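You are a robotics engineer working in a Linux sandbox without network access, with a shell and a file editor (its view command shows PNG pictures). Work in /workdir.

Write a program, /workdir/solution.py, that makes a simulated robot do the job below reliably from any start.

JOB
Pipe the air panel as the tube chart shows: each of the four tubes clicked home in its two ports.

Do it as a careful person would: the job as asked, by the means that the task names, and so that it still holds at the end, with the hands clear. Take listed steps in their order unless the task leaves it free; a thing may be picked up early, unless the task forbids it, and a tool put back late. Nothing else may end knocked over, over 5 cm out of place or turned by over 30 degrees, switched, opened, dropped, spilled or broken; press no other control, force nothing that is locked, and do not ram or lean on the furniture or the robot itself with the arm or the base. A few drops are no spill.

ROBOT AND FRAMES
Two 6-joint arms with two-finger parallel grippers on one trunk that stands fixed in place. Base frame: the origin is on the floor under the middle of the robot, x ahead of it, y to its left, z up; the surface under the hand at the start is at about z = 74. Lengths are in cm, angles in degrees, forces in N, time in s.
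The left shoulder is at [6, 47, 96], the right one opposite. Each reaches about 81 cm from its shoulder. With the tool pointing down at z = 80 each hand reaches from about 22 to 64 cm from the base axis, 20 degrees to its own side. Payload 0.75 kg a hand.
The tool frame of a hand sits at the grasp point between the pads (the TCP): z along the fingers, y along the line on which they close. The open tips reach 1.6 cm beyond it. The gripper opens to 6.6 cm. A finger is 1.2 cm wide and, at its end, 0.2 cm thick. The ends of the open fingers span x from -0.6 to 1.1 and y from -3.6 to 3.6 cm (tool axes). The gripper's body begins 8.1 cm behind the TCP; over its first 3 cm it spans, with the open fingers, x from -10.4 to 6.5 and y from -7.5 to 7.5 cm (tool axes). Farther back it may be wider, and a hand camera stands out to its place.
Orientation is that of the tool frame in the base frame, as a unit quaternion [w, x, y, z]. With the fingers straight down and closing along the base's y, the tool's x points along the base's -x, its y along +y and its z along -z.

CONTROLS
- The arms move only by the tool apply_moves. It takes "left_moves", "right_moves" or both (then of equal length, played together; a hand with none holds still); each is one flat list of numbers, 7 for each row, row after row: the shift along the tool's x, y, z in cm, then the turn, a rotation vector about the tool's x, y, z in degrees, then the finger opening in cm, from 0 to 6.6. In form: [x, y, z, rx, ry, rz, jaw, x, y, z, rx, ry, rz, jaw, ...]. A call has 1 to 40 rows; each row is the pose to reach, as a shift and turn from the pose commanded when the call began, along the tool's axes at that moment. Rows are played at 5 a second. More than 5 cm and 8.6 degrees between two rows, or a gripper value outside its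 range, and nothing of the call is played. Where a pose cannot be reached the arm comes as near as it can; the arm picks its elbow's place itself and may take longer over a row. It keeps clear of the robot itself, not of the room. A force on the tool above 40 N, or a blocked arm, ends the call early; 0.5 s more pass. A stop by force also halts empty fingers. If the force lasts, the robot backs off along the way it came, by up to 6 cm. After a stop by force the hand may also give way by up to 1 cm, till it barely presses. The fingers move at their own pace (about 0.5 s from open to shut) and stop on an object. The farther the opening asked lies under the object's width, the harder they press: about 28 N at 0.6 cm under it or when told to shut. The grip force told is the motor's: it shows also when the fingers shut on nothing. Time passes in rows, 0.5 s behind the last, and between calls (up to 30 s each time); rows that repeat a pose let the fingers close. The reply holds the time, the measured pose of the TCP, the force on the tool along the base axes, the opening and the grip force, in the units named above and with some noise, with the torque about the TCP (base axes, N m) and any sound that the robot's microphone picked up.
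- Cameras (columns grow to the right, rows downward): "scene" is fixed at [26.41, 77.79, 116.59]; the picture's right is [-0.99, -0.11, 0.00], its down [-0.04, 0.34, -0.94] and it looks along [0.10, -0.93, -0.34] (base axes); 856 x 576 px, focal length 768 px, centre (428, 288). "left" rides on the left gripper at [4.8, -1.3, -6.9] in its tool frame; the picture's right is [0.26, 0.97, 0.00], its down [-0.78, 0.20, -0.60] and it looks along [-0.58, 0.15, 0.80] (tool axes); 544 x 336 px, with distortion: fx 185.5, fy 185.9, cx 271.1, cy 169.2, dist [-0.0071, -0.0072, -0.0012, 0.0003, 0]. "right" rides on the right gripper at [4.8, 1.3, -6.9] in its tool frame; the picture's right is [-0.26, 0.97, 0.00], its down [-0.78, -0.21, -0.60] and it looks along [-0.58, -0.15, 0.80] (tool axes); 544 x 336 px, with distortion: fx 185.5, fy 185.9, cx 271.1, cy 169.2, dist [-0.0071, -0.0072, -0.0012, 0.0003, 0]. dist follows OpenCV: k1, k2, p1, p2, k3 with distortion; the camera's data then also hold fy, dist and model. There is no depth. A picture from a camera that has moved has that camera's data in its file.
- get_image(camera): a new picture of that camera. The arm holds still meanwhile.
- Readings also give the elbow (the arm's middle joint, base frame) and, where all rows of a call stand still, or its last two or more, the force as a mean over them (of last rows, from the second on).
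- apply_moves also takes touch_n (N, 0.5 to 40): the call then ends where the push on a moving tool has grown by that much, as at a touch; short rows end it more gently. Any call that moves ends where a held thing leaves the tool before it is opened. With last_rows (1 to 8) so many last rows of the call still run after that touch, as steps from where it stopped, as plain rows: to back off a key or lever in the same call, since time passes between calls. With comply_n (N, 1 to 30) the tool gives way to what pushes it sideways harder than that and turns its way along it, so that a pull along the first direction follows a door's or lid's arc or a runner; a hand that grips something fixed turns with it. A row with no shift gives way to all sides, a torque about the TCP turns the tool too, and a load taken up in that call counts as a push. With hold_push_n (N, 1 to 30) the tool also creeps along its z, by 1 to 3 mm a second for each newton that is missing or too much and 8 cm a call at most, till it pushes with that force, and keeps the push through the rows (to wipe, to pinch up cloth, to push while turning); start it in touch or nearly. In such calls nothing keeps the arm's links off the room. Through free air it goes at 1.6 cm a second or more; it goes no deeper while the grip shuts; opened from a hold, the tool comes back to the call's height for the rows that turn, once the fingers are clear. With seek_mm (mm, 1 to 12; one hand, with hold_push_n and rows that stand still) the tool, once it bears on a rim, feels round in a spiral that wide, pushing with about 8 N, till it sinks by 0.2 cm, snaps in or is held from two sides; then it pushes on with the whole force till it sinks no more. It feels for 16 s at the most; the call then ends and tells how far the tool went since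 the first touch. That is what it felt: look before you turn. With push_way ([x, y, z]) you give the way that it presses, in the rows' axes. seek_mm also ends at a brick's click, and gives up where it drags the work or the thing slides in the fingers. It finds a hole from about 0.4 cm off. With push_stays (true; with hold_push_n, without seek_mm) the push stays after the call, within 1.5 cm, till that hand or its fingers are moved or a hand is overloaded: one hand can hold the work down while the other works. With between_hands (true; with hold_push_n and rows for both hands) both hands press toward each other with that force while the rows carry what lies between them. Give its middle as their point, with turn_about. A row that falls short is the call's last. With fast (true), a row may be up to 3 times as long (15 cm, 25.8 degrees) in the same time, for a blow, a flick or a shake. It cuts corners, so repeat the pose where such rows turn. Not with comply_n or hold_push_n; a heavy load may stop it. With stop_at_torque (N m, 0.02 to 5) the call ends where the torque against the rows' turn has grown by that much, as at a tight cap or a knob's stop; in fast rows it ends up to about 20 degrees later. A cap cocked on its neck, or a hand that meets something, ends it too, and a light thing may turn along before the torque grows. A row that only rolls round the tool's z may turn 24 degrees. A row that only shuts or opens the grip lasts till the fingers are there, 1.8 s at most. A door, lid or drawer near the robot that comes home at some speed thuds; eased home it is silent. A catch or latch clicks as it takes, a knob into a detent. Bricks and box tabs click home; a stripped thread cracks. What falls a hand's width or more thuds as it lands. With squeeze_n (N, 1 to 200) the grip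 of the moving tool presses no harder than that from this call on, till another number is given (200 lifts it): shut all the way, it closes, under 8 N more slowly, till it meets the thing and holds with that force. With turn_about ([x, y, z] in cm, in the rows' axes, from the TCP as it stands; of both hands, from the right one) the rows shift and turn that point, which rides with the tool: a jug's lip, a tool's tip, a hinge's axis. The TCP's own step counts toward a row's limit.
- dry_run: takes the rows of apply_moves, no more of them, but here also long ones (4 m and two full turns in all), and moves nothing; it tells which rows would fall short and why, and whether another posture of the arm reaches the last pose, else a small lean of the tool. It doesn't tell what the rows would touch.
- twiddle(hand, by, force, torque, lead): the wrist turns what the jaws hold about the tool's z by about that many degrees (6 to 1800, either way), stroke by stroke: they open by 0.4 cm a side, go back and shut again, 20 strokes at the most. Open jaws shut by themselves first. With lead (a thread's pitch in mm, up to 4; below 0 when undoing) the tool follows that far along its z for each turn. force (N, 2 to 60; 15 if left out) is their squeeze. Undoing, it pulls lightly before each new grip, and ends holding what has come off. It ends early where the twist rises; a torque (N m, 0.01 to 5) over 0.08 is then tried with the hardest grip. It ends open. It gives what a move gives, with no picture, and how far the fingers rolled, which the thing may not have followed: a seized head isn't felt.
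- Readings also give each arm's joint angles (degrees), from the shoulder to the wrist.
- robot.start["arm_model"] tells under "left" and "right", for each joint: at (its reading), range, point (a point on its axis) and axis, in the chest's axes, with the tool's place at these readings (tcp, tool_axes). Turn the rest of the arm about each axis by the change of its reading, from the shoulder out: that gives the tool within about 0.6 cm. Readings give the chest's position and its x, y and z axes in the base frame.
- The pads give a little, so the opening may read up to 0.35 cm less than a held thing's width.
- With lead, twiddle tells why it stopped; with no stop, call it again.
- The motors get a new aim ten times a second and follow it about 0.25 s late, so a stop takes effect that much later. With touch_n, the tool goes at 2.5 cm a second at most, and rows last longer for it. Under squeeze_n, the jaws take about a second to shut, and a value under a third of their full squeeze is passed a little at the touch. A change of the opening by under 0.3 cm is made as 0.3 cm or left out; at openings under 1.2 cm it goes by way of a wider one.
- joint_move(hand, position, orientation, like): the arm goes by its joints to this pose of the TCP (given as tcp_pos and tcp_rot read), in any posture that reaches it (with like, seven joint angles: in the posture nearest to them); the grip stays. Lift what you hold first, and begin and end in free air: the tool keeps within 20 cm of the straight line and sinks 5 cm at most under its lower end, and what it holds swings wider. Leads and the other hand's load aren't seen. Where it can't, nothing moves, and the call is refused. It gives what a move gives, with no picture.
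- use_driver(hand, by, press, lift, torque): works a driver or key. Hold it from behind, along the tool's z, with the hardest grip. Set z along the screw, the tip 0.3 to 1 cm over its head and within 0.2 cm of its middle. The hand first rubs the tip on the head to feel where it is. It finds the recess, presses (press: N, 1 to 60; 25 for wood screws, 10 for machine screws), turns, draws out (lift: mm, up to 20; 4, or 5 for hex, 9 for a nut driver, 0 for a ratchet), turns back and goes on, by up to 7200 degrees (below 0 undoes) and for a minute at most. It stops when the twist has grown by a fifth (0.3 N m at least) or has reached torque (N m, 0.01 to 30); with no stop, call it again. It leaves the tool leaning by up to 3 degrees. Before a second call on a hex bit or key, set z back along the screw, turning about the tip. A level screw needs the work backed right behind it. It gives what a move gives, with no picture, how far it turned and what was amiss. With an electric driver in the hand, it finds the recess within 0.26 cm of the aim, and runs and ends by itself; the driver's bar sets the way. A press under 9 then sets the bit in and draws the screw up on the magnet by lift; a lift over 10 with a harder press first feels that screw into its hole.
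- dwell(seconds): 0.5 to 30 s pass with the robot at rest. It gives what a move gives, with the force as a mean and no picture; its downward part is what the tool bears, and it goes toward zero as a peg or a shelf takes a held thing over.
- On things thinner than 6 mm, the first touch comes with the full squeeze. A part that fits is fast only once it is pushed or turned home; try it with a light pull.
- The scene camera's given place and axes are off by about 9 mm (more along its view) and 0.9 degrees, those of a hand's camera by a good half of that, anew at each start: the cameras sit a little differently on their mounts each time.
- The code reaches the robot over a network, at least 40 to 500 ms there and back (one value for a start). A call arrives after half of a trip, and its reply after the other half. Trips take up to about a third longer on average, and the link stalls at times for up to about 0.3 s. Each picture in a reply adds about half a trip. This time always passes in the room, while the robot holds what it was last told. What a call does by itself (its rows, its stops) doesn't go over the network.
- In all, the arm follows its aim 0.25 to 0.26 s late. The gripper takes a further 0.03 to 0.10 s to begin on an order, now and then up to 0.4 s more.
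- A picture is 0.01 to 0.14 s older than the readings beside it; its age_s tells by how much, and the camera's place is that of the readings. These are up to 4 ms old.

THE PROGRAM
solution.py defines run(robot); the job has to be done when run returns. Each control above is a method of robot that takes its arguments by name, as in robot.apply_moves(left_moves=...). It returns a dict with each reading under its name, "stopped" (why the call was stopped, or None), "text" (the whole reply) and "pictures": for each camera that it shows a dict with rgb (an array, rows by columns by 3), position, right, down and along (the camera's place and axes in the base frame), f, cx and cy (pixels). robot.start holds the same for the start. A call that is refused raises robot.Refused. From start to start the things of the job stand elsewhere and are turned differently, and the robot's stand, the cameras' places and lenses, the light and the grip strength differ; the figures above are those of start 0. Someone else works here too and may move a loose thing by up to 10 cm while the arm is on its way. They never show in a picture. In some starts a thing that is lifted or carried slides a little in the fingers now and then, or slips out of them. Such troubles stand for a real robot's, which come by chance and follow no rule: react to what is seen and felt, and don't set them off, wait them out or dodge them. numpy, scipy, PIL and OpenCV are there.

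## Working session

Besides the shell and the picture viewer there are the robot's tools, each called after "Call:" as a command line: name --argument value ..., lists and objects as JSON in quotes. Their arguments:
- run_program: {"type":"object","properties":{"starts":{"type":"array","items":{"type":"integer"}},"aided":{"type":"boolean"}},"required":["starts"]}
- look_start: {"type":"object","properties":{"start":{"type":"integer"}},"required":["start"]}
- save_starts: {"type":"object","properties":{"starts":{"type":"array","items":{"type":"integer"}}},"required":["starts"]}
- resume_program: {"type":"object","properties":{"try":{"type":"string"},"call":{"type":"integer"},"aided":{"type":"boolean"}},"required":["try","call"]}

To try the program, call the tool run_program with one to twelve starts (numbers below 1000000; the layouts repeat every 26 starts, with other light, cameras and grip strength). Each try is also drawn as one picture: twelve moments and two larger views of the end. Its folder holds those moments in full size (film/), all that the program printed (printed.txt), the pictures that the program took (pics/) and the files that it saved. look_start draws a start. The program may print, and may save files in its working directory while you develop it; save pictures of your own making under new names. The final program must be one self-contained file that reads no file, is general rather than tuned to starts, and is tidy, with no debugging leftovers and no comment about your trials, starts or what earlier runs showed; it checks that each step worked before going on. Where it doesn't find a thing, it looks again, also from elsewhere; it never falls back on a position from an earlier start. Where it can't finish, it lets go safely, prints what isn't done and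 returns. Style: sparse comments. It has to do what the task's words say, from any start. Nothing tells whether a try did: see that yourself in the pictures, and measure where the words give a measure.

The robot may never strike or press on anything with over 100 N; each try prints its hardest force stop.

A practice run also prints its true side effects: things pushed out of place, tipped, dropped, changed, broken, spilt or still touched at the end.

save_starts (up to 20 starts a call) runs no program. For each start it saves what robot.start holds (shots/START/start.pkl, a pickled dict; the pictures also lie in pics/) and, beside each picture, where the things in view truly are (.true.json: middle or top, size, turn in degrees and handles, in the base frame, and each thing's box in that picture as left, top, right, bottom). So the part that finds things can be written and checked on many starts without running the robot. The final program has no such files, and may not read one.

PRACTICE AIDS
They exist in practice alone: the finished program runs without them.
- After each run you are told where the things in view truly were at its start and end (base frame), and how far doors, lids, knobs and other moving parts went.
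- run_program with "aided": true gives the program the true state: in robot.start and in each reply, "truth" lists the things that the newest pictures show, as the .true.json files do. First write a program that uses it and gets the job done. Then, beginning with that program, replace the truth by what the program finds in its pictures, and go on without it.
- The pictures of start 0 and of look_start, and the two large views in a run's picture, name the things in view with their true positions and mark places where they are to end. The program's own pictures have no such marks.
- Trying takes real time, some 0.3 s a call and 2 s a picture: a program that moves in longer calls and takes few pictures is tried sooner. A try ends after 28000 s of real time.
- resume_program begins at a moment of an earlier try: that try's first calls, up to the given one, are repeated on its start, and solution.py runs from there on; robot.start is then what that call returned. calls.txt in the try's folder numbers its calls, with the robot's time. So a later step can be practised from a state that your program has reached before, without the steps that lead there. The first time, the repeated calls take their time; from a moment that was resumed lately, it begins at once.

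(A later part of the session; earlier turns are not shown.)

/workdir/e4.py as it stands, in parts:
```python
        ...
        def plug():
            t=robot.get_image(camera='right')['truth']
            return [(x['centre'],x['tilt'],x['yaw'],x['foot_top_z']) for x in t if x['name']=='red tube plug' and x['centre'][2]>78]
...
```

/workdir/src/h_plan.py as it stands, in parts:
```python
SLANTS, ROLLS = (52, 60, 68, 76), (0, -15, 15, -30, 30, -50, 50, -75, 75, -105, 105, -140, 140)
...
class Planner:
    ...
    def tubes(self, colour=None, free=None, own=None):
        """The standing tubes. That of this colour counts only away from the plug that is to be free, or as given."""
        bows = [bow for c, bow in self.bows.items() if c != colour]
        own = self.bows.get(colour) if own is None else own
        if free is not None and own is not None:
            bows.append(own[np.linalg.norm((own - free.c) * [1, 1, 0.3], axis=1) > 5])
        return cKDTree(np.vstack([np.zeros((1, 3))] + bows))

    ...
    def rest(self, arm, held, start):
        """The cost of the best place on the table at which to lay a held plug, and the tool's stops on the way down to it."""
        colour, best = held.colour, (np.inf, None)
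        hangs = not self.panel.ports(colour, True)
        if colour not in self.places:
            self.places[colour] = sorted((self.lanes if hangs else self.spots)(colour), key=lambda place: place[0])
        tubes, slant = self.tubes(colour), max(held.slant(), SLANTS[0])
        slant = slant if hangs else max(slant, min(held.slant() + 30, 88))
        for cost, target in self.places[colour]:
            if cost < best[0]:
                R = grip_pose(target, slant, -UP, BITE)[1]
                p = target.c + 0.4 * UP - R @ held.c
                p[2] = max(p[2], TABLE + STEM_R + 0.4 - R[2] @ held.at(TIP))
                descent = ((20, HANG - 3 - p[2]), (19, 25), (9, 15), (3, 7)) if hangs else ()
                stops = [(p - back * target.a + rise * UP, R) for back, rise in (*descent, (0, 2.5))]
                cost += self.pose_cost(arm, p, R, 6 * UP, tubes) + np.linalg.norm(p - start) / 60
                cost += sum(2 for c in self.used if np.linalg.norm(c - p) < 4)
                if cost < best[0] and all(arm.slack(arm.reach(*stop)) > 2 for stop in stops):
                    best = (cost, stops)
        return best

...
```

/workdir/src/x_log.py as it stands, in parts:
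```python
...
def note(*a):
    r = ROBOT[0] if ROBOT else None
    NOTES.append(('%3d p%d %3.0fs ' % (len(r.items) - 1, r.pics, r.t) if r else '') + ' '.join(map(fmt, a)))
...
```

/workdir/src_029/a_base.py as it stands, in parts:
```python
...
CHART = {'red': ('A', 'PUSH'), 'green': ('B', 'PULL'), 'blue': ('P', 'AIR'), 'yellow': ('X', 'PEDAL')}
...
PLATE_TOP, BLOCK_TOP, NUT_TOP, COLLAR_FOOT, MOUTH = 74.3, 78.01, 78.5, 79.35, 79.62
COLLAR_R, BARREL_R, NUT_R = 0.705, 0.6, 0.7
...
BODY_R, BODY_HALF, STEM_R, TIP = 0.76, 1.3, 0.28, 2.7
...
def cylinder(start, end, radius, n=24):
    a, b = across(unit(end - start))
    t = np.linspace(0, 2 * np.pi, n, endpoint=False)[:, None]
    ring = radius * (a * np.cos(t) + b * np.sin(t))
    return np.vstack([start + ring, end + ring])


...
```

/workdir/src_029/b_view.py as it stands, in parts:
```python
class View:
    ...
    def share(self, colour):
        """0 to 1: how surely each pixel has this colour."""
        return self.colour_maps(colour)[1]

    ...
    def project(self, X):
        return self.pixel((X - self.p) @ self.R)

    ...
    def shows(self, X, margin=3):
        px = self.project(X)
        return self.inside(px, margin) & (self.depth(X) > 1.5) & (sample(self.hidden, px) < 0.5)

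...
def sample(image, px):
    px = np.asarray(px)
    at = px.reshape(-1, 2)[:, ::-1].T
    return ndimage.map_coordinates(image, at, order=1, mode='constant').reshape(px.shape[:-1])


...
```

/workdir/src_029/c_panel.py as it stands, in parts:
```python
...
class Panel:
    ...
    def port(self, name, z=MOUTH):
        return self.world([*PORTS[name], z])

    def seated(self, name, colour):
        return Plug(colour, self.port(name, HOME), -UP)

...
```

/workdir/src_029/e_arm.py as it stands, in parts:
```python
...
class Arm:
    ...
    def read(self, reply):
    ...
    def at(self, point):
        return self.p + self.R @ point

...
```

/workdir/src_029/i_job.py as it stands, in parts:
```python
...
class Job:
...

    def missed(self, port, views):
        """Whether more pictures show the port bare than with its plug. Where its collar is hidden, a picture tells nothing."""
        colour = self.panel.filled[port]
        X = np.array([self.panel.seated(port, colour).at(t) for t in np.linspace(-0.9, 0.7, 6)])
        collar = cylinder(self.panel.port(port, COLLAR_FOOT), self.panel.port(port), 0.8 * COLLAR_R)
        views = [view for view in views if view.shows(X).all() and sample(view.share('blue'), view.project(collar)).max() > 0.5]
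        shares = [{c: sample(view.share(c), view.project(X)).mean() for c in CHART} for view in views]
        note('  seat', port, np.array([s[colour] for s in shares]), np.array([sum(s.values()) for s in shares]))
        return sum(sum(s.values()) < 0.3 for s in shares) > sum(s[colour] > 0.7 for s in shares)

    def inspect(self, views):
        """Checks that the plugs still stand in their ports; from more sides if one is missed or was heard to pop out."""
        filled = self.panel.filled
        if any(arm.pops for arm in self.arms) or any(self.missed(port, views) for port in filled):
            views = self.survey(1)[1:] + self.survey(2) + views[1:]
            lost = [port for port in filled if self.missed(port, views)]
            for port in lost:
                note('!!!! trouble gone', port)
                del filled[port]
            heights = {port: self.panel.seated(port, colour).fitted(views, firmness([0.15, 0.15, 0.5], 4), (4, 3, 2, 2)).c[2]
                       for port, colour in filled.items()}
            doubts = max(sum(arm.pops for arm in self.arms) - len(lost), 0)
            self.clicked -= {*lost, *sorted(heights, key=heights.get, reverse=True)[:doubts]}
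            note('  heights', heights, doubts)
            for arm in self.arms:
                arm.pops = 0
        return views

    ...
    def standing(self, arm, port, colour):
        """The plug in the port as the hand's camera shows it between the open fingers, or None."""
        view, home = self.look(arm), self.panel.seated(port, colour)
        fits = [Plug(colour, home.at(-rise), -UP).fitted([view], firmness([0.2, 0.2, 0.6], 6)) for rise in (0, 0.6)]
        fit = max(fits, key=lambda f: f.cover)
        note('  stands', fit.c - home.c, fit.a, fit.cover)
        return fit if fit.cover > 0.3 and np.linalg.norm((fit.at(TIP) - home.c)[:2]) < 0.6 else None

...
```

View /workdir/v/s.png

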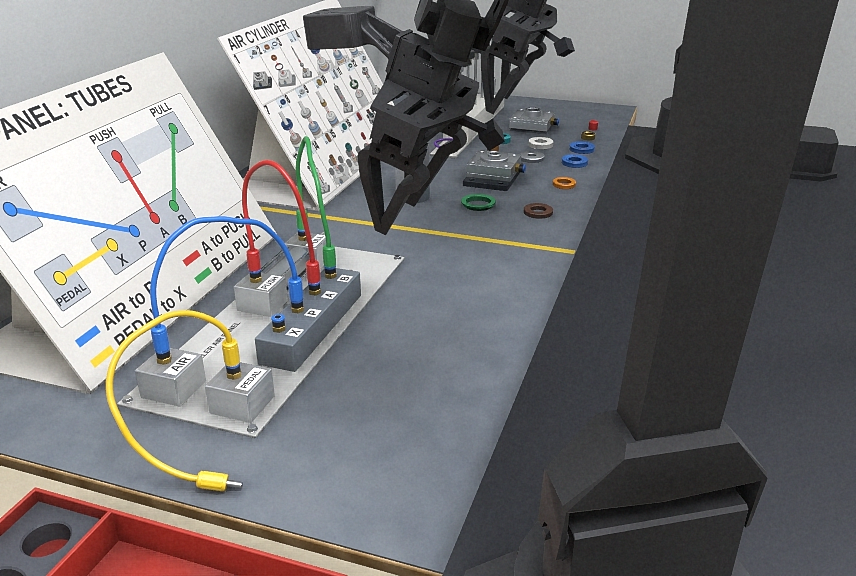

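```bash
cd /workdir && python3 - <<'E'
def sub(f,a,b):
    s=open(f).read(); assert s.count(a)==1,(f,a,s.count(a)); open(f,'w').write(s.replace(a,b))
J,P,A='src/i_job.py','src/h_plan.py','src/e_arm.py'
s=open(J).read()
i=s.index("    def missed("); j=s.index("    def inspect(")
s=s[:i]+'''    def missed(self, port, views):
        """Whether more pictures show the port's collar with nothing over it than show its plug."""
        colour, votes = self.panel.filled[port], 0
        X = np.array([self.panel.seated(port, colour).at(t) for t in np.linspace(-0.9, 0.7, 6)])
        collar = cylinder(self.panel.port(port, COLLAR_FOOT), self.panel.port(port), 0.8 * COLLAR_R)
        for view in views:
            if view.shows(X).all():
                shares = {c: sample(view.share(c), view.project(X)).mean() for c in CHART}
                bare = sum(shares.values()) < 0.15 and sample(view.share('blue'), view.project(collar)).max() > 0.3
                votes += int(bare) - int(shares[colour] > 0.7)
        if votes >= 0: note('  seat', port, votes)  # DEV
        return votes > 0

'''+s[j:]
open(J,'w').write(s)
sub(J,"np.linalg.norm((fit.at(TIP) - home.c)[:2]) < 0.6","np.linalg.norm((fit.at(BODY_HALF) - home.c)[:2]) < 0.6")
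sub(P,'''        tubes, slant = self.tubes(colour), max(held.slant(), SLANTS[0])
        slant = slant if hangs else max(slant, min(held.slant() + 30, 88))
        for cost, target in self.places[colour]:
            if cost < best[0]:
''','''        tubes, level = self.tubes(colour), max(held.slant(), SLANTS[0])
        level = level if hangs else max(level, min(held.slant() + 30, 88))
        for slant, (cost, target) in itertools.product(sorted({level, min(level, SLANTS[-1])}, reverse=True), self.places[colour]):
            cost += 3 * (slant < level)
            if cost < best[0]:
''')
E
grep -h "==== pipe" runs/0{19,26,29,30}*/notes.txt | awk '$NF!="0"' | cut -c1-140; grep -h "==== pipe" runs/0{19,26,29,30}*/notes.txt | grep -c None;  grep -h "==== pipe" runs/0{19,26,29,30}*/notes.txt | wc -l
```

```text
587 p163 976s ==== pipe right green [52.35 1.35 75.74] 58 [0.50 -0.67 -0.55] None 16.33 5.50
658 p190 1066s ==== pipe right green [52.38 1.39 75.62] 40 [0.28 -0.59 -0.76] None 19.97 5.50
240 p64 343s ==== pipe right green [40.23 4.31 74.76] 58 [0.00 0.00 -1.00] None 1.74 3.50
41
460
```

```bash
cd /workdir && ls && wc -l src/*.py && cat fin.py && cat mk.sh && cat main.py
```

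```text
ba1.py
ba2.pkl
ba2.py
ba3.py
c1.py
cal.py
cam.py
collect.py
d1.py
dev.py
dry1.py
dry2.py
dry_rows.pkl
e1.py
e2.py
e3.py
e4.py
e5.py
e6.py
e7.py
fin.py
final_020.py
fing.py
fr2.py
fr3.py
fr4.py
fric.py
h1.py
h10.py
h2.py
h3.py
h4.py
h5.py
h6.py
h7.py
h8.py
h9.py
hand.py
hseq.py
hseq15.pkl
hseq16.pkl
hset.pkl
hset.py
kin.py
lib.py
main.py
mk.sh
mkstate.py
mont.py
pics
pk.py
pk2.py
ps.py
resume.py
resume2.py
rp.py
runs
sheet.py
shots
solution.py
src
src_013
src_015
src_016
src_019
src_020
src_026
src_029
st.py
st2.py
start0
state.b64
stiff.py
stiff2.py
stiff3.py
t1.py
t10.py
t11.py
t12.py
t13.py
t14.py
t15.py
t16.py
t17.py
t18.py
t2.py
t3.py
t4.py
t5.py
t6.py
t7.py
t8.py
t9.py
tails.py
top.py
v
zoom.py
   83 src/a_base.py
  130 src/b_view.py
  167 src/c_panel.py
   64 src/d_plug.py
  313 src/e_arm.py
  107 src/f_room.py
  144 src/g_find.py
  243 src/h_plan.py
  501 src/i_job.py
   40 src/x_log.py
 1792 total
import ast, glob, re, sys
parts=[open(f).read().strip('\n') for f in sorted(glob.glob('src/[a-w]_*.py'))]
s='\n\n\n'.join(parts)+'\n'
lines=s.split('\n'); drop=set()
for n in ast.walk(ast.parse(s)):
    if isinstance(n,ast.Expr) and isinstance(n.value,ast.Call) and getattr(n.value.func,'id','')=='note':
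        drop|=set(range(n.lineno-1,n.end_lineno))
s='\n'.join(l for i,l in enumerate(lines) if i not in drop and not l.endswith('# DEV'))
s=re.sub(r"noted\('[^']*'\)",'contextlib.suppress(Trouble)',s)
s=re.sub(r'\n{4,}','\n\n\n',s)
ast.parse(s)
assert not re.search(r'\bnote\(|DEV|truth|CAP|extra\(|pickle|open\(',s)
open(sys.argv[1] if sys.argv[1:] else 'solution.py','w').write(s)
print(s.count('\n'),'lines')
#!/bin/bash
# mk.sh exp.py [run-dir]  -> solution.py (dev build; embeds the start of that run for resumes)
cat src/[a-x]_*.py > solution.py
if [ -n "$2" ]; then python3 - "$2" >> solution.py <<'PY'
import pickle,sys,zlib,base64
s=pickle.load(open(f'runs/{sys.argv[1]}/log.pkl','rb'))[0][2]
s['pictures'].pop('scene')
print('import zlib, base64\nSTART = zlib.decompress(base64.b64decode(%r))'%base64.b64encode(zlib.compress(pickle.dumps(s))))
PY
fi
cat $1 >> solution.py
plain_run = run
def run(robot):
    robot = Log(robot)
    try:
        plain_run(robot)
    finally:
        robot.save(); open('notes.txt', 'w').write('\n'.join(NOTES))
```

```bash
cd /workdir && diff -r src src_029
```

```text
diff -r src/h_plan.py src_029/h_plan.py
203,206c203,205
<         tubes, level = self.tubes(colour), max(held.slant(), SLANTS[0])
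<         level = level if hangs else max(level, min(held.slant() + 30, 88))
<         for slant, (cost, target) in itertools.product(sorted({level, min(level, SLANTS[-1])}, reverse=True), self.places[colour]):
<             cost += 3 * (slant < level)
---
>         tubes, slant = self.tubes(colour), max(held.slant(), SLANTS[0])
>         slant = slant if hangs else max(slant, min(held.slant() + 30, 88))
>         for cost, target in self.places[colour]:
diff -r src/i_job.py src_029/i_job.py
109,110c109,110
<         """Whether more pictures show the port's collar with nothing over it than show its plug."""
<         colour, votes = self.panel.filled[port], 0
---
>         """Whether more pictures show the port bare than with its plug. Where its collar is hidden, a picture tells nothing."""
>         colour = self.panel.filled[port]
113,119c113,116
<         for view in views:
<             if view.shows(X).all():
<                 shares = {c: sample(view.share(c), view.project(X)).mean() for c in CHART}
<                 bare = sum(shares.values()) < 0.15 and sample(view.share('blue'), view.project(collar)).max() > 0.3
<                 votes += int(bare) - int(shares[colour] > 0.7)
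<         if votes >= 0: note('  seat', port, votes)  # DEV
<         return votes > 0
---
>         views = [view for view in views if view.shows(X).all() and sample(view.share('blue'), view.project(collar)).max() > 0.5]
>         shares = [{c: sample(view.share(c), view.project(X)).mean() for c in CHART} for view in views]
>         note('  seat', port, np.array([s[colour] for s in shares]), np.array([sum(s.values()) for s in shares]))
>         return sum(sum(s.values()) < 0.3 for s in shares) > sum(s[colour] > 0.7 for s in shares)
360c357
<         return fit if fit.cover > 0.3 and np.linalg.norm((fit.at(BODY_HALF) - home.c)[:2]) < 0.6 else None
---
>         return fit if fit.cover > 0.3 and np.linalg.norm((fit.at(TIP) - home.c)[:2]) < 0.6 else None
```

```bash
cd /workdir && cat src/a_base.py src/b_view.py src/c_panel.py src/d_plug.py
```

```text
"""Pipes the air panel: eight plugs, each picked up with a leaning hand, stood upright and clicked into its port."""
import collections
import contextlib
import copy
import itertools

import cv2
import numpy as np
from scipy import ndimage
from scipy.spatial import cKDTree
from scipy.spatial.transform import Rotation

UP = np.array([0.0, 0.0, 1.0])
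TABLE = 74.0

CHART = {'red': ('A', 'PUSH'), 'green': ('B', 'PULL'), 'blue': ('P', 'AIR'), 'yellow': ('X', 'PEDAL')}

# A colour's tint is the least of these mixes of red, green and blue; between the two shares of the brightness it counts.
HUES = {'red': ([(1, -1, 0), (1, 0, -1)], 0.33, 0.5), 'green': ([(-1, 1, 0), (0, 1, -1)], 0.13, 0.27),
        'blue': ([(-0.7, -0.3, 1)], 0.27, 0.42), 'yellow': ([(-0.5, 1.5, -1), (1.5, -0.5, -1)], 0.25, 0.42)}

# The panel in its own frame: x to the back, y to the left, from the middle of the valve's ports.
PORTS = {'X': (0, 6.75), 'P': (0, 2.25), 'A': (0, -2.25), 'B': (0, -6.75),
         'PEDAL': (0, 16.26), 'AIR': (8.41, 16.26), 'PUSH': (8.41, -2.76), 'PULL': (8.41, -15.76)}
PLATE = (-4.33, 12.21, -21.76, 20.27)
BLOCKS = [(-3.0, 1.8, -9.2, 9.2), (-3.0, 1.85, 13.85, 18.65), (5.5, 10.35, 13.85, 18.65), (5.5, 10.35, -17.95, -0.7)]
PLATE_TOP, BLOCK_TOP, NUT_TOP, COLLAR_FOOT, MOUTH = 74.3, 78.01, 78.5, 79.35, 79.62
COLLAR_R, BARREL_R, NUT_R = 0.705, 0.6, 0.7
LABEL_X, LABEL_HALF = (-2.71, -1.17), (0.84, 1.93)

# A plug, along its axis from the middle of its body.
BODY_R, BODY_HALF, STEM_R, TIP = 0.76, 1.3, 0.28, 2.7
HOME, TUBE_LENGTH = MOUTH + BODY_HALF, 29.0

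# The fingers' openings, and how far their tips pass a plug's axis.
OPEN, GAPE, BITE = 6.6, 2.6, 0.75


class Trouble(Exception):
    """A step did not work."""


def unit(v):
    v = np.asarray(v, float)
    return v / np.maximum(np.linalg.norm(v, axis=-1, keepdims=True), 1e-12)


def rot(vec):
    return Rotation.from_rotvec(vec).as_matrix()


def rotvec(R):
    return Rotation.from_matrix(R).as_rotvec()


def heading(deg):
    return np.array([np.cos(np.radians(deg)), np.sin(np.radians(deg)), 0.0])


def angle(a, b):
    return np.degrees(np.arccos(np.clip(np.sum(unit(a) * unit(b), -1), -1, 1)))


def across(axis):
    a = unit(np.cross(axis, np.eye(3)[np.argmin(np.abs(axis))]))
    return a, np.cross(axis, a)


def cylinder(start, end, radius, n=24):
    a, b = across(unit(end - start))
    t = np.linspace(0, 2 * np.pi, n, endpoint=False)[:, None]
    ring = radius * (a * np.cos(t) + b * np.sin(t))
    return np.vstack([start + ring, end + ring])


def tool_axes(azimuth, lean):
    """Fingers down with the tool's -x towards the azimuth, then raised towards it by the lean."""
    h, t = heading(azimuth), np.radians(lean)
    z = h * np.sin(t) - UP * np.cos(t)
    x = -h * np.cos(t) - UP * np.sin(t)
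    return np.column_stack([x, np.cross(z, x), z])


class View:
    """A picture with its camera's pose (p, R) and its colour maps."""

    def __init__(self, picture):
        self.p = np.array(picture['position'], float)
        u, _, vt = np.linalg.svd(np.column_stack([picture['right'], picture['down'], picture['along']]))
        self.R = u @ vt
        self.f = np.array([picture['f'], picture.get('fy', picture['f'])], float)
        self.c = np.array([picture['cx'], picture['cy']], float)
        self.k = np.array(picture.get('dist', np.zeros(5)), float)
        rgb = cv2.GaussianBlur(picture['rgb'].astype(np.float32), (0, 0), 0.6)
        self.size = np.array(rgb.shape[1::-1])
        top, low = rgb.max(2), rgb.min(2)
        grey = (top - low < 0.25 * top) & (top > 70) & (top < 245)
        if grey.sum() > 500:
            cast = rgb[grey].mean(0) / np.array([0.97, 1.0, 1.05], np.float32)
            rgb = rgb * (cast.mean() / cast)
        self.rgb = rgb
        self.light = rgb.mean(2)
        self.power = (self.light / 255) ** 2.5
        self.hidden = np.zeros(rgb.shape[:2], np.float32)
        self.cache = {}

    def colour_maps(self, colour):
        if colour not in self.cache:
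            weights, low, high = HUES[colour]
            tint, top = np.maximum((self.rgb @ np.array(weights, np.float32).T).min(2), 0), self.rgb.max(2) + 15
            around = cv2.morphologyEx(tint, cv2.MORPH_CLOSE, cv2.getStructuringElement(cv2.MORPH_ELLIPSE, (9, 9)))
            highlight = (around > low * top) & (tint > 0.35 * around) & (self.light > 120)
            tint = np.where(highlight, around, tint)
            self.cache[colour] = tint, np.clip((tint / top - low) / (high - low), 0, 1)
        return self.cache[colour]

    def tint(self, colour):
        return self.colour_maps(colour)[0]

    def share(self, colour):
        """0 to 1: how surely each pixel has this colour."""
        return self.colour_maps(colour)[1]

    def moved(self, e):
        """The same picture from a camera shifted by e[:3] and turned by e[3:] (radians)."""
        other = copy.copy(self)
        other.p, other.R = self.p + e[:3], rot(e[3:]) @ self.R
        return other

    def warp(self, n):
        k1, k2, p1, p2, k3 = self.k
        x, y = n[..., 0], n[..., 1]
        r2 = np.minimum(x * x + y * y, 4.0)
        g = r2 * (k1 + r2 * (k2 + r2 * k3))
        return np.stack([x * g + 2 * p1 * x * y + p2 * (r2 + 2 * x * x), y * g + p1 * (r2 + 2 * y * y) + 2 * p2 * x * y], -1)

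    def pixel(self, local):
        n = np.clip(local[..., :2] / np.maximum(local[..., 2:], 0.05), -9, 9)
        return (n + self.warp(n)) * self.f + self.c

    def project(self, X):
        return self.pixel((X - self.p) @ self.R)

    def depth(self, X):
        return (X - self.p) @ self.R[:, 2]

    def ray(self, px):
        n = d = (np.asarray(px, float) - self.c) / self.f
        for _ in range(8):
            n = d - self.warp(n)
        return unit(np.concatenate([n, np.ones_like(n[..., :1])], -1) @ self.R.T)

    def on_level(self, px, z):
        v = self.ray(px)
        return self.p + v * (z - self.p[2]) / np.minimum(v[..., 2:], -1e-3)

    def inside(self, px, margin=0):
        return np.all((px >= margin) & (px <= self.size - 1 - margin), -1)

    def shows(self, X, margin=3):
        px = self.project(X)
        return self.inside(px, margin) & (self.depth(X) > 1.5) & (sample(self.hidden, px) < 0.5)

    def paint(self, image, corners, value=1):
        """Fills the outline of a convex body."""
        px = np.round(np.clip(self.project(corners), -4000, 4000) * 4).astype(np.int32)
        cv2.fillConvexPoly(image, cv2.convexHull(px), value, shift=2)

    def outline(self, corners, spacing=2.0):
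        """Points along the outline of a convex body, and the outline's outward normals in the picture."""
        px = self.project(corners)
        a = cv2.convexHull(px.astype(np.float32), returnPoints=False)[:, 0]
        b = np.roll(a, -1)
        side = px[b] - px[a]
        length = np.linalg.norm(side, axis=1)
        run = np.r_[0, np.cumsum(length)]
        at = np.linspace(0, run[-1], int(np.clip(run[-1] / spacing, 8, 120)) + 2)[1:-1]
        k = np.clip(np.searchsorted(run, at) - 1, 0, len(a) - 1)
        part = ((at - run[k]) / np.maximum(length[k], 1e-9))[:, None]
        X = corners[a[k]] * (1 - part) + corners[b[k]] * part
        normal = unit(side[k][:, ::-1] * [1, -1])
        normal *= np.sign(np.sum(normal * (self.project(X) - px.mean(0)), 1))[:, None]
        return X, normal

    def slopes(self, X, normal):
        """How far each point's image moves along its normal for each cm that the point moves."""
        px = self.project(X)
        return np.column_stack([np.sum((self.project(X + 0.01 * d) - px) * normal, 1) / 0.01 for d in np.eye(3)])


def sample(image, px):
    px = np.asarray(px)
    at = px.reshape(-1, 2)[:, ::-1].T
    return ndimage.map_coordinates(image, at, order=1, mode='constant').reshape(px.shape[:-1])


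def find_edges(image, px, normal, reach):
    """The clearest fall of the image along each normal: its offset, and the values before and behind it."""
    t = np.arange(-reach - 2.5, reach + 2.51, 0.5)
    profile = sample(image, px[:, None] + t[:, None] * normal[:, None])
    fall = profile[:, 3:-5] + profile[:, 2:-6] - profile[:, 5:-3] - profile[:, 6:-2]
    t = t[4:-4]
    k = np.argmax((fall * np.exp(-0.5 * (t / reach) ** 2))[:, 1:-1], 1) + 1
    rows = np.arange(len(px))
    for _ in range(2):
        k = np.clip(k + (fall[rows, k + 1] > fall[rows, k]) - 1 * (fall[rows, k - 1] > fall[rows, k]), 1, len(t) - 2)
    a, b, c = fall[rows, k - 1], fall[rows, k], fall[rows, k + 1]
    peak = (b >= a) & (b >= c)
    offset = t[k] + 0.25 * (a - c) / np.minimum(a - 2 * b + c, -1e-9) * peak
    before, behind = profile[rows, k], profile[rows, k + 8]
    return offset, before, np.where(peak, behind, before)


def rectangle(x0, x1, y0, y1, z):
    return np.array([[x0, y0, z], [x1, y0, z], [x1, y1, z], [x0, y1, z]], float)


class Panel:
    """The panel's place, and the fit of pictures to it."""

    def __init__(self, origin, yaw):
        self.origin, self.R = np.r_[origin[:2], 0.0], rot(UP * np.radians(yaw))
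        self.filled = {}

    def world(self, local):
        return np.asarray(local, float) @ self.R.T + self.origin

    def local(self, X):
        return (X - self.origin) @ self.R

    def port(self, name, z=MOUTH):
        return self.world([*PORTS[name], z])

    def seated(self, name, colour):
        return Plug(colour, self.port(name, HOME), -UP)

    def ports(self, colour, filled):
        return [name for name in CHART[colour] if (name in self.filled) == filled]

    def label(self, name):
        x, y = PORTS[name]
        half = LABEL_HALF[len(name) > 1]
        return self.world(rectangle(x + LABEL_X[0], x + LABEL_X[1], y - half, y + half, BLOCK_TOP))

    def in_sight(self, view, X):
        """Whether neither a block nor another port's fitting stands between the camera and these points."""
        eye, P = self.local(view.p), self.local(X)
        d = eye - P
        free = view.shows(X)
        with np.errstate(divide='ignore', invalid='ignore'):
            for x0, x1, y0, y1 in BLOCKS:
                a, b = ([x0, y0, TABLE] - P) / d, ([x1, y1, BLOCK_TOP - 0.03] - P) / d
                enter, leave = np.minimum(a, b).max(1), np.maximum(a, b).min(1)
                free &= ~((enter < leave) & (leave > 0.01) & (enter < 1))
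        for name, xy in PORTS.items():
            off = xy - P[:, :2]
            t = np.sum(off * d[:, :2], 1) / np.sum(d[:, :2] ** 2, 1)
            near = np.linalg.norm(off - t[:, None] * d[:, :2], axis=1) < 0.85
            z = P[:, 2] + t * d[:, 2]
            top = MOUTH + (3.0 if name in self.filled else 0.3)
            free &= ~(near & (t > 0) & (t < 1) & (z < top) & (z > BLOCK_TOP - 0.2) & (np.linalg.norm(off, axis=1) > 0.9))
        return free

    def marks(self, view):
        """Outlines that the picture should show: (points, normals, kind)."""
        out = []
        for name in PORTS:
            if view.depth(self.port(name)) < 3:
                continue
            X, n = view.outline(cylinder(self.port(name, COLLAR_FOOT), self.port(name), COLLAR_R))
            keep = X[:, 2] < (COLLAR_FOOT + 0.01 if name in self.filled else np.inf)
            out.append((X[keep], n[keep], 'blue'))
            if view.depth(self.label(name)).min() > 2 and view.p[2] > BLOCK_TOP + 1:
                out.append((*view.outline(self.label(name), 3.0), 'bright'))
        corners = self.world(rectangle(*PLATE, PLATE_TOP))
        for a, b in zip(corners, np.roll(corners, -1, 0)):
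            X = np.linspace(a, b, int(np.linalg.norm(b - a)) + 2)[1:-1]
            n = unit(view.project(X + 0.05 * unit(b - a)) - view.project(X))[:, ::-1] * [1, -1]
            n *= np.sign(np.sum(n * (view.project(X + 0.01 * (X - corners.mean(0))) - view.project(X)), 1))[:, None]
            out.append((X, n, 'plate'))
        seen = [(X, n, kind, self.in_sight(view, X)) for X, n, kind in out if len(X)]
        return [(X[s], n[s], kind) for X, n, kind, s in seen if s.any()]

    def search(self, view, cov, rng):
        """The camera error, drawn from its spread, at which the fittings' colours fall on their places."""
        points, kinds = [], []
        for name in PORTS:
            towards = unit((view.p - self.port(name)) * [1, 1, 0])
            side = np.cross(UP, towards)
            for d in (towards, unit(towards + 1.2 * side), unit(towards - 1.2 * side)):
                points += [self.port(name, MOUTH - 0.1) + 0.95 * COLLAR_R * d, self.port(name, NUT_TOP - 0.2) + 0.9 * NUT_R * d,
                           self.port(name, (NUT_TOP + COLLAR_FOOT) / 2) + BARREL_R * d]
                kinds += [0, 1, 2]
        points, kinds = np.array(points), np.array(kinds)
        usable = view.depth(points) > 3
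        points, kinds = points[usable], kinds[usable]
        if not len(points):
            return np.zeros(6)
        free = 1 - view.hidden
        blue = view.share('blue')
        brass = np.clip((view.rgb[..., 0] - view.rgb[..., 2]) / (view.rgb[..., 0] + 15) * 5 - 1.2, 0, 1) * (1 - view.share('red'))
        dark = np.clip((95 - view.light) / 35, 0, 1) * free * (1 - blue)
        best, spread, prior = np.zeros(6), cov, np.linalg.inv(cov)
        for blur, count in ((2.0, 5000), (1.5, 1500), (1.0, 800), (0.7, 500)):
            e = np.vstack([best, rng.multivariate_normal(best, spread, count)])
            px = view.pixel(np.einsum('nki,nij->nkj', points - view.p - e[:, None, :3], rot(e[:, 3:]) @ view.R))
            b, y, d = (sample(cv2.GaussianBlur(m, (0, 0), blur), px[:, kinds == k]) for k, m in enumerate((blue, brass, dark)))
            n = min(b.shape[1], y.shape[1], d.shape[1])
            b, y, d = b[:, :n], y[:, :n], d[:, :n]
            score = (np.sqrt(b * y) + 0.5 * np.sqrt(b * d) + 0.15 * (b + y)).sum(1) - 0.08 * np.sum(e @ prior * e, 1)
            order = np.argsort(-score)
            best = e[order[0]]
            off = e[order[:25]] - best
            spread = off.T @ off / 25 + 0.002 * cov
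        return best

    def register(self, view, cov, rng):
        """The camera's error, its information matrix and the number of edge points that bear it out."""
        prior = np.linalg.inv(cov)
        e = self.search(view, cov, rng)
        info, good = np.zeros((6, 6)), 0
        for reach in (5, 4, 3, 2, 2, 2):
            now = view.moved(e)
            rows, offsets, weights = [], [], []
            for X, n, kind in self.marks(now):
                px = now.project(X)
                image = view.tint('blue') if kind == 'blue' else view.light
                offset, before, behind = find_edges(image, px, n, reach)
                at = px + offset[:, None] * n
                if kind == 'blue':
                    ok = (sample(view.share('blue'), at - n) > 0.4) & (behind < 0.6 * before)
                else:
                    ok = (before > 110) & (behind < 0.85 * before) & (behind > 55)
                    ok &= np.max([sample(view.share(c), at + 2 * n) for c in CHART], 0) < 0.3
                g = now.slopes(X, n)
                rows.append(np.hstack([-g, np.cross(g, X - now.p)])[ok])
                offsets.append(offset[ok])
                weights.append(np.full(ok.sum(), {'blue': 1.0, 'bright': 0.5, 'plate': 0.3}[kind]))
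            if sum(map(len, offsets)) < 12:
                return np.zeros(6), np.zeros((6, 6)), 0
            A, d, w0 = np.vstack(rows), np.concatenate(offsets), np.concatenate(weights)
            step = np.zeros(6)
            for _ in range(5):
                w = w0 / (1 + ((d - A @ step) / (0.3 * reach)) ** 2) ** 2
                info = A.T @ (A * w[:, None])
                step = np.linalg.solve(info + prior, A.T @ (w * d) - prior @ e)
            e, good = e + step, int(np.sum(np.abs(d - A @ step) < 0.7))
        return e, info, good


def collar_pattern(view):
    """Roughly where the blue collars in a picture put the panel: its origin and yaw, or None."""
    _, _, stats, centres = cv2.connectedComponentsWithStats((view.share('blue') > 0.4).astype(np.uint8))
    best = (3.5, None)
    for pitch in np.arange(-4, 4.1, 0.5):
        spots = view.moved(np.r_[0, 0, 0, np.radians(pitch) * view.R[:, 0]]).on_level(centres[1:], MOUTH - 0.1)
        size = stats[1:, 2:4].max(1) * view.depth(spots) / view.f[0]
        spots = spots[(size > 0.6) & (size < 2.6), :2]
        for yaw in range(-30, 31, 2) if len(spots) >= 4 else ():
            ports = np.array(list(PORTS.values())) @ rot(UP * np.radians(yaw))[:2, :2].T
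            origins = (spots[:, None] - ports).reshape(-1, 2)
            miss = np.linalg.norm((origins[:, None] + ports)[:, :, None] - spots, axis=-1).min(2)
            score = np.exp(-miss ** 2).sum(1) - 0.03 * pitch ** 2
            if score.max() > best[0]:
                best = (score.max(), (np.r_[origins[score.argmax()], 0], yaw))
    return best[1]


def find_panel(scene, guides, rng):
    """The panel as the scene camera shows it, and that camera's error; each of the guide pictures may tell where to begin."""
    for origin, yaw in filter(None, map(collar_pattern, guides)):
        for shift, turn in ((1.5, 1.5), (1.0, 1.2), (1.0, 1.2)):
            e = Panel(origin, yaw).register(scene, np.linalg.inv(firmness(shift, turn)), rng)[0]
            origin, yaw = scene.p + rot(-e[5] * UP) @ (origin - scene.p - e[:3]), yaw - np.degrees(e[5])
        panel = Panel(origin, yaw)
        e, _, good = panel.register(scene, np.linalg.inv(firmness([0.2, 0.2, 1.2], [1.2, 1.2, 0.2])), rng)
        panel.good = good  # DEV
        if good >= 130:
            return panel, e
    return None, None
class Plug:
    """The middle of a plug's body and the way its stem points."""

    def __init__(self, colour, c, a):
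        self.colour, self.c, self.a = colour, np.array(c, float), unit(a)
        self.cover, self.agreed, self.spread = 0.0, [], 1.0

    def at(self, along):
        return self.c + along * self.a

    def moved(self, along):
        return Plug(self.colour, self.at(along), self.a)

    def slant(self):
        """For a plug in the tool frame: the angle from the fingers' line to its stem."""
        return np.degrees(np.arctan2(self.a[0], self.a[2]))

    def body(self):
        return np.vstack([cylinder(self.at(-BODY_HALF + 0.2), self.at(BODY_HALF), BODY_R),
                          cylinder(self.at(-BODY_HALF), self.at(0), BODY_R - 0.2)[:24]])

    def edge_rows(self, view, reach):
        X, n = view.outline(self.body(), 1.5)
        px = view.project(X)
        offset, before, behind = find_edges(view.tint(self.colour), px, n, reach)
        at = px + offset[:, None] * n
        seen = view.shows(X) & (sample(view.hidden, at + 1.5 * n) < 0.5)
        ok = seen & (sample(view.share(self.colour), at - 2 * n) > 0.4) & (behind < 0.55 * before)
        ok &= np.max([sample(view.share(c), at + 2 * n) for c in CHART if c != self.colour], 0) < 0.5
        # A bright background bleeds over the colour's edge; the edge of the light's power stays in place.
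        glare = (sample(view.light, at + 3 * n) + 10) / (sample(view.light, at - 2 * n) + 10)
        offset = offset - np.clip(2 * glare - 2.6, 0, 1) * find_edges(view.power, at, -n, 1.5)[0]
        g = view.slopes(X, n)
        return np.hstack([g, np.cross(X - self.c, g)])[ok], offset[ok], len(X), int(seen.sum())

    def fitted(self, views, prior, reaches=(6, 4, 3, 2, 2, 2), trust=1.5):
        """This plug moved onto its outline in the pictures; prior is the information that holds it where it is."""
        now, e = copy.copy(self), np.zeros(6)
        prior = prior + 1e-3 * np.eye(6)
        prior[3:, 3:] += 1e3 * np.outer(self.a, self.a)
        for reach in reaches:
            parts = [now.edge_rows(view, reach) for view in views]
            if sum(len(p[1]) for p in parts) < 8:
                now.cover, now.agreed = 0.0, [0] * len(views)
                return now
            A, d = np.vstack([p[0] for p in parts]), np.concatenate([p[1] for p in parts])
            step = np.zeros(6)
            for _ in range(5):
                w = np.repeat(np.broadcast_to(trust, len(parts)), [len(p[1]) for p in parts])
                w = w / (1 + ((d - A @ step) / (0.35 * reach)) ** 2) ** 2
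                info = A.T @ (A * w[:, None]) + prior
                step = np.linalg.solve(info, A.T @ (w * d) - prior @ e)
            e = e + step
            now.c, now.a = self.c + e[:3], rot(e[3:]) @ self.a
        now.agreed = [int(np.sum(np.abs(p[1] - p[0] @ step) < 0.8)) for p in parts]
        now.cover = sum(now.agreed) / max(sum(0.3 * p[2] + 0.7 * p[3] for p in parts if p[3]), 1)
        return now


def firmness(shift, turn):
    """An information matrix from spreads in cm and degrees."""
    return np.diag(np.r_[np.broadcast_to(shift, 3), np.radians(np.broadcast_to(turn, 3))] ** -2.0)
```

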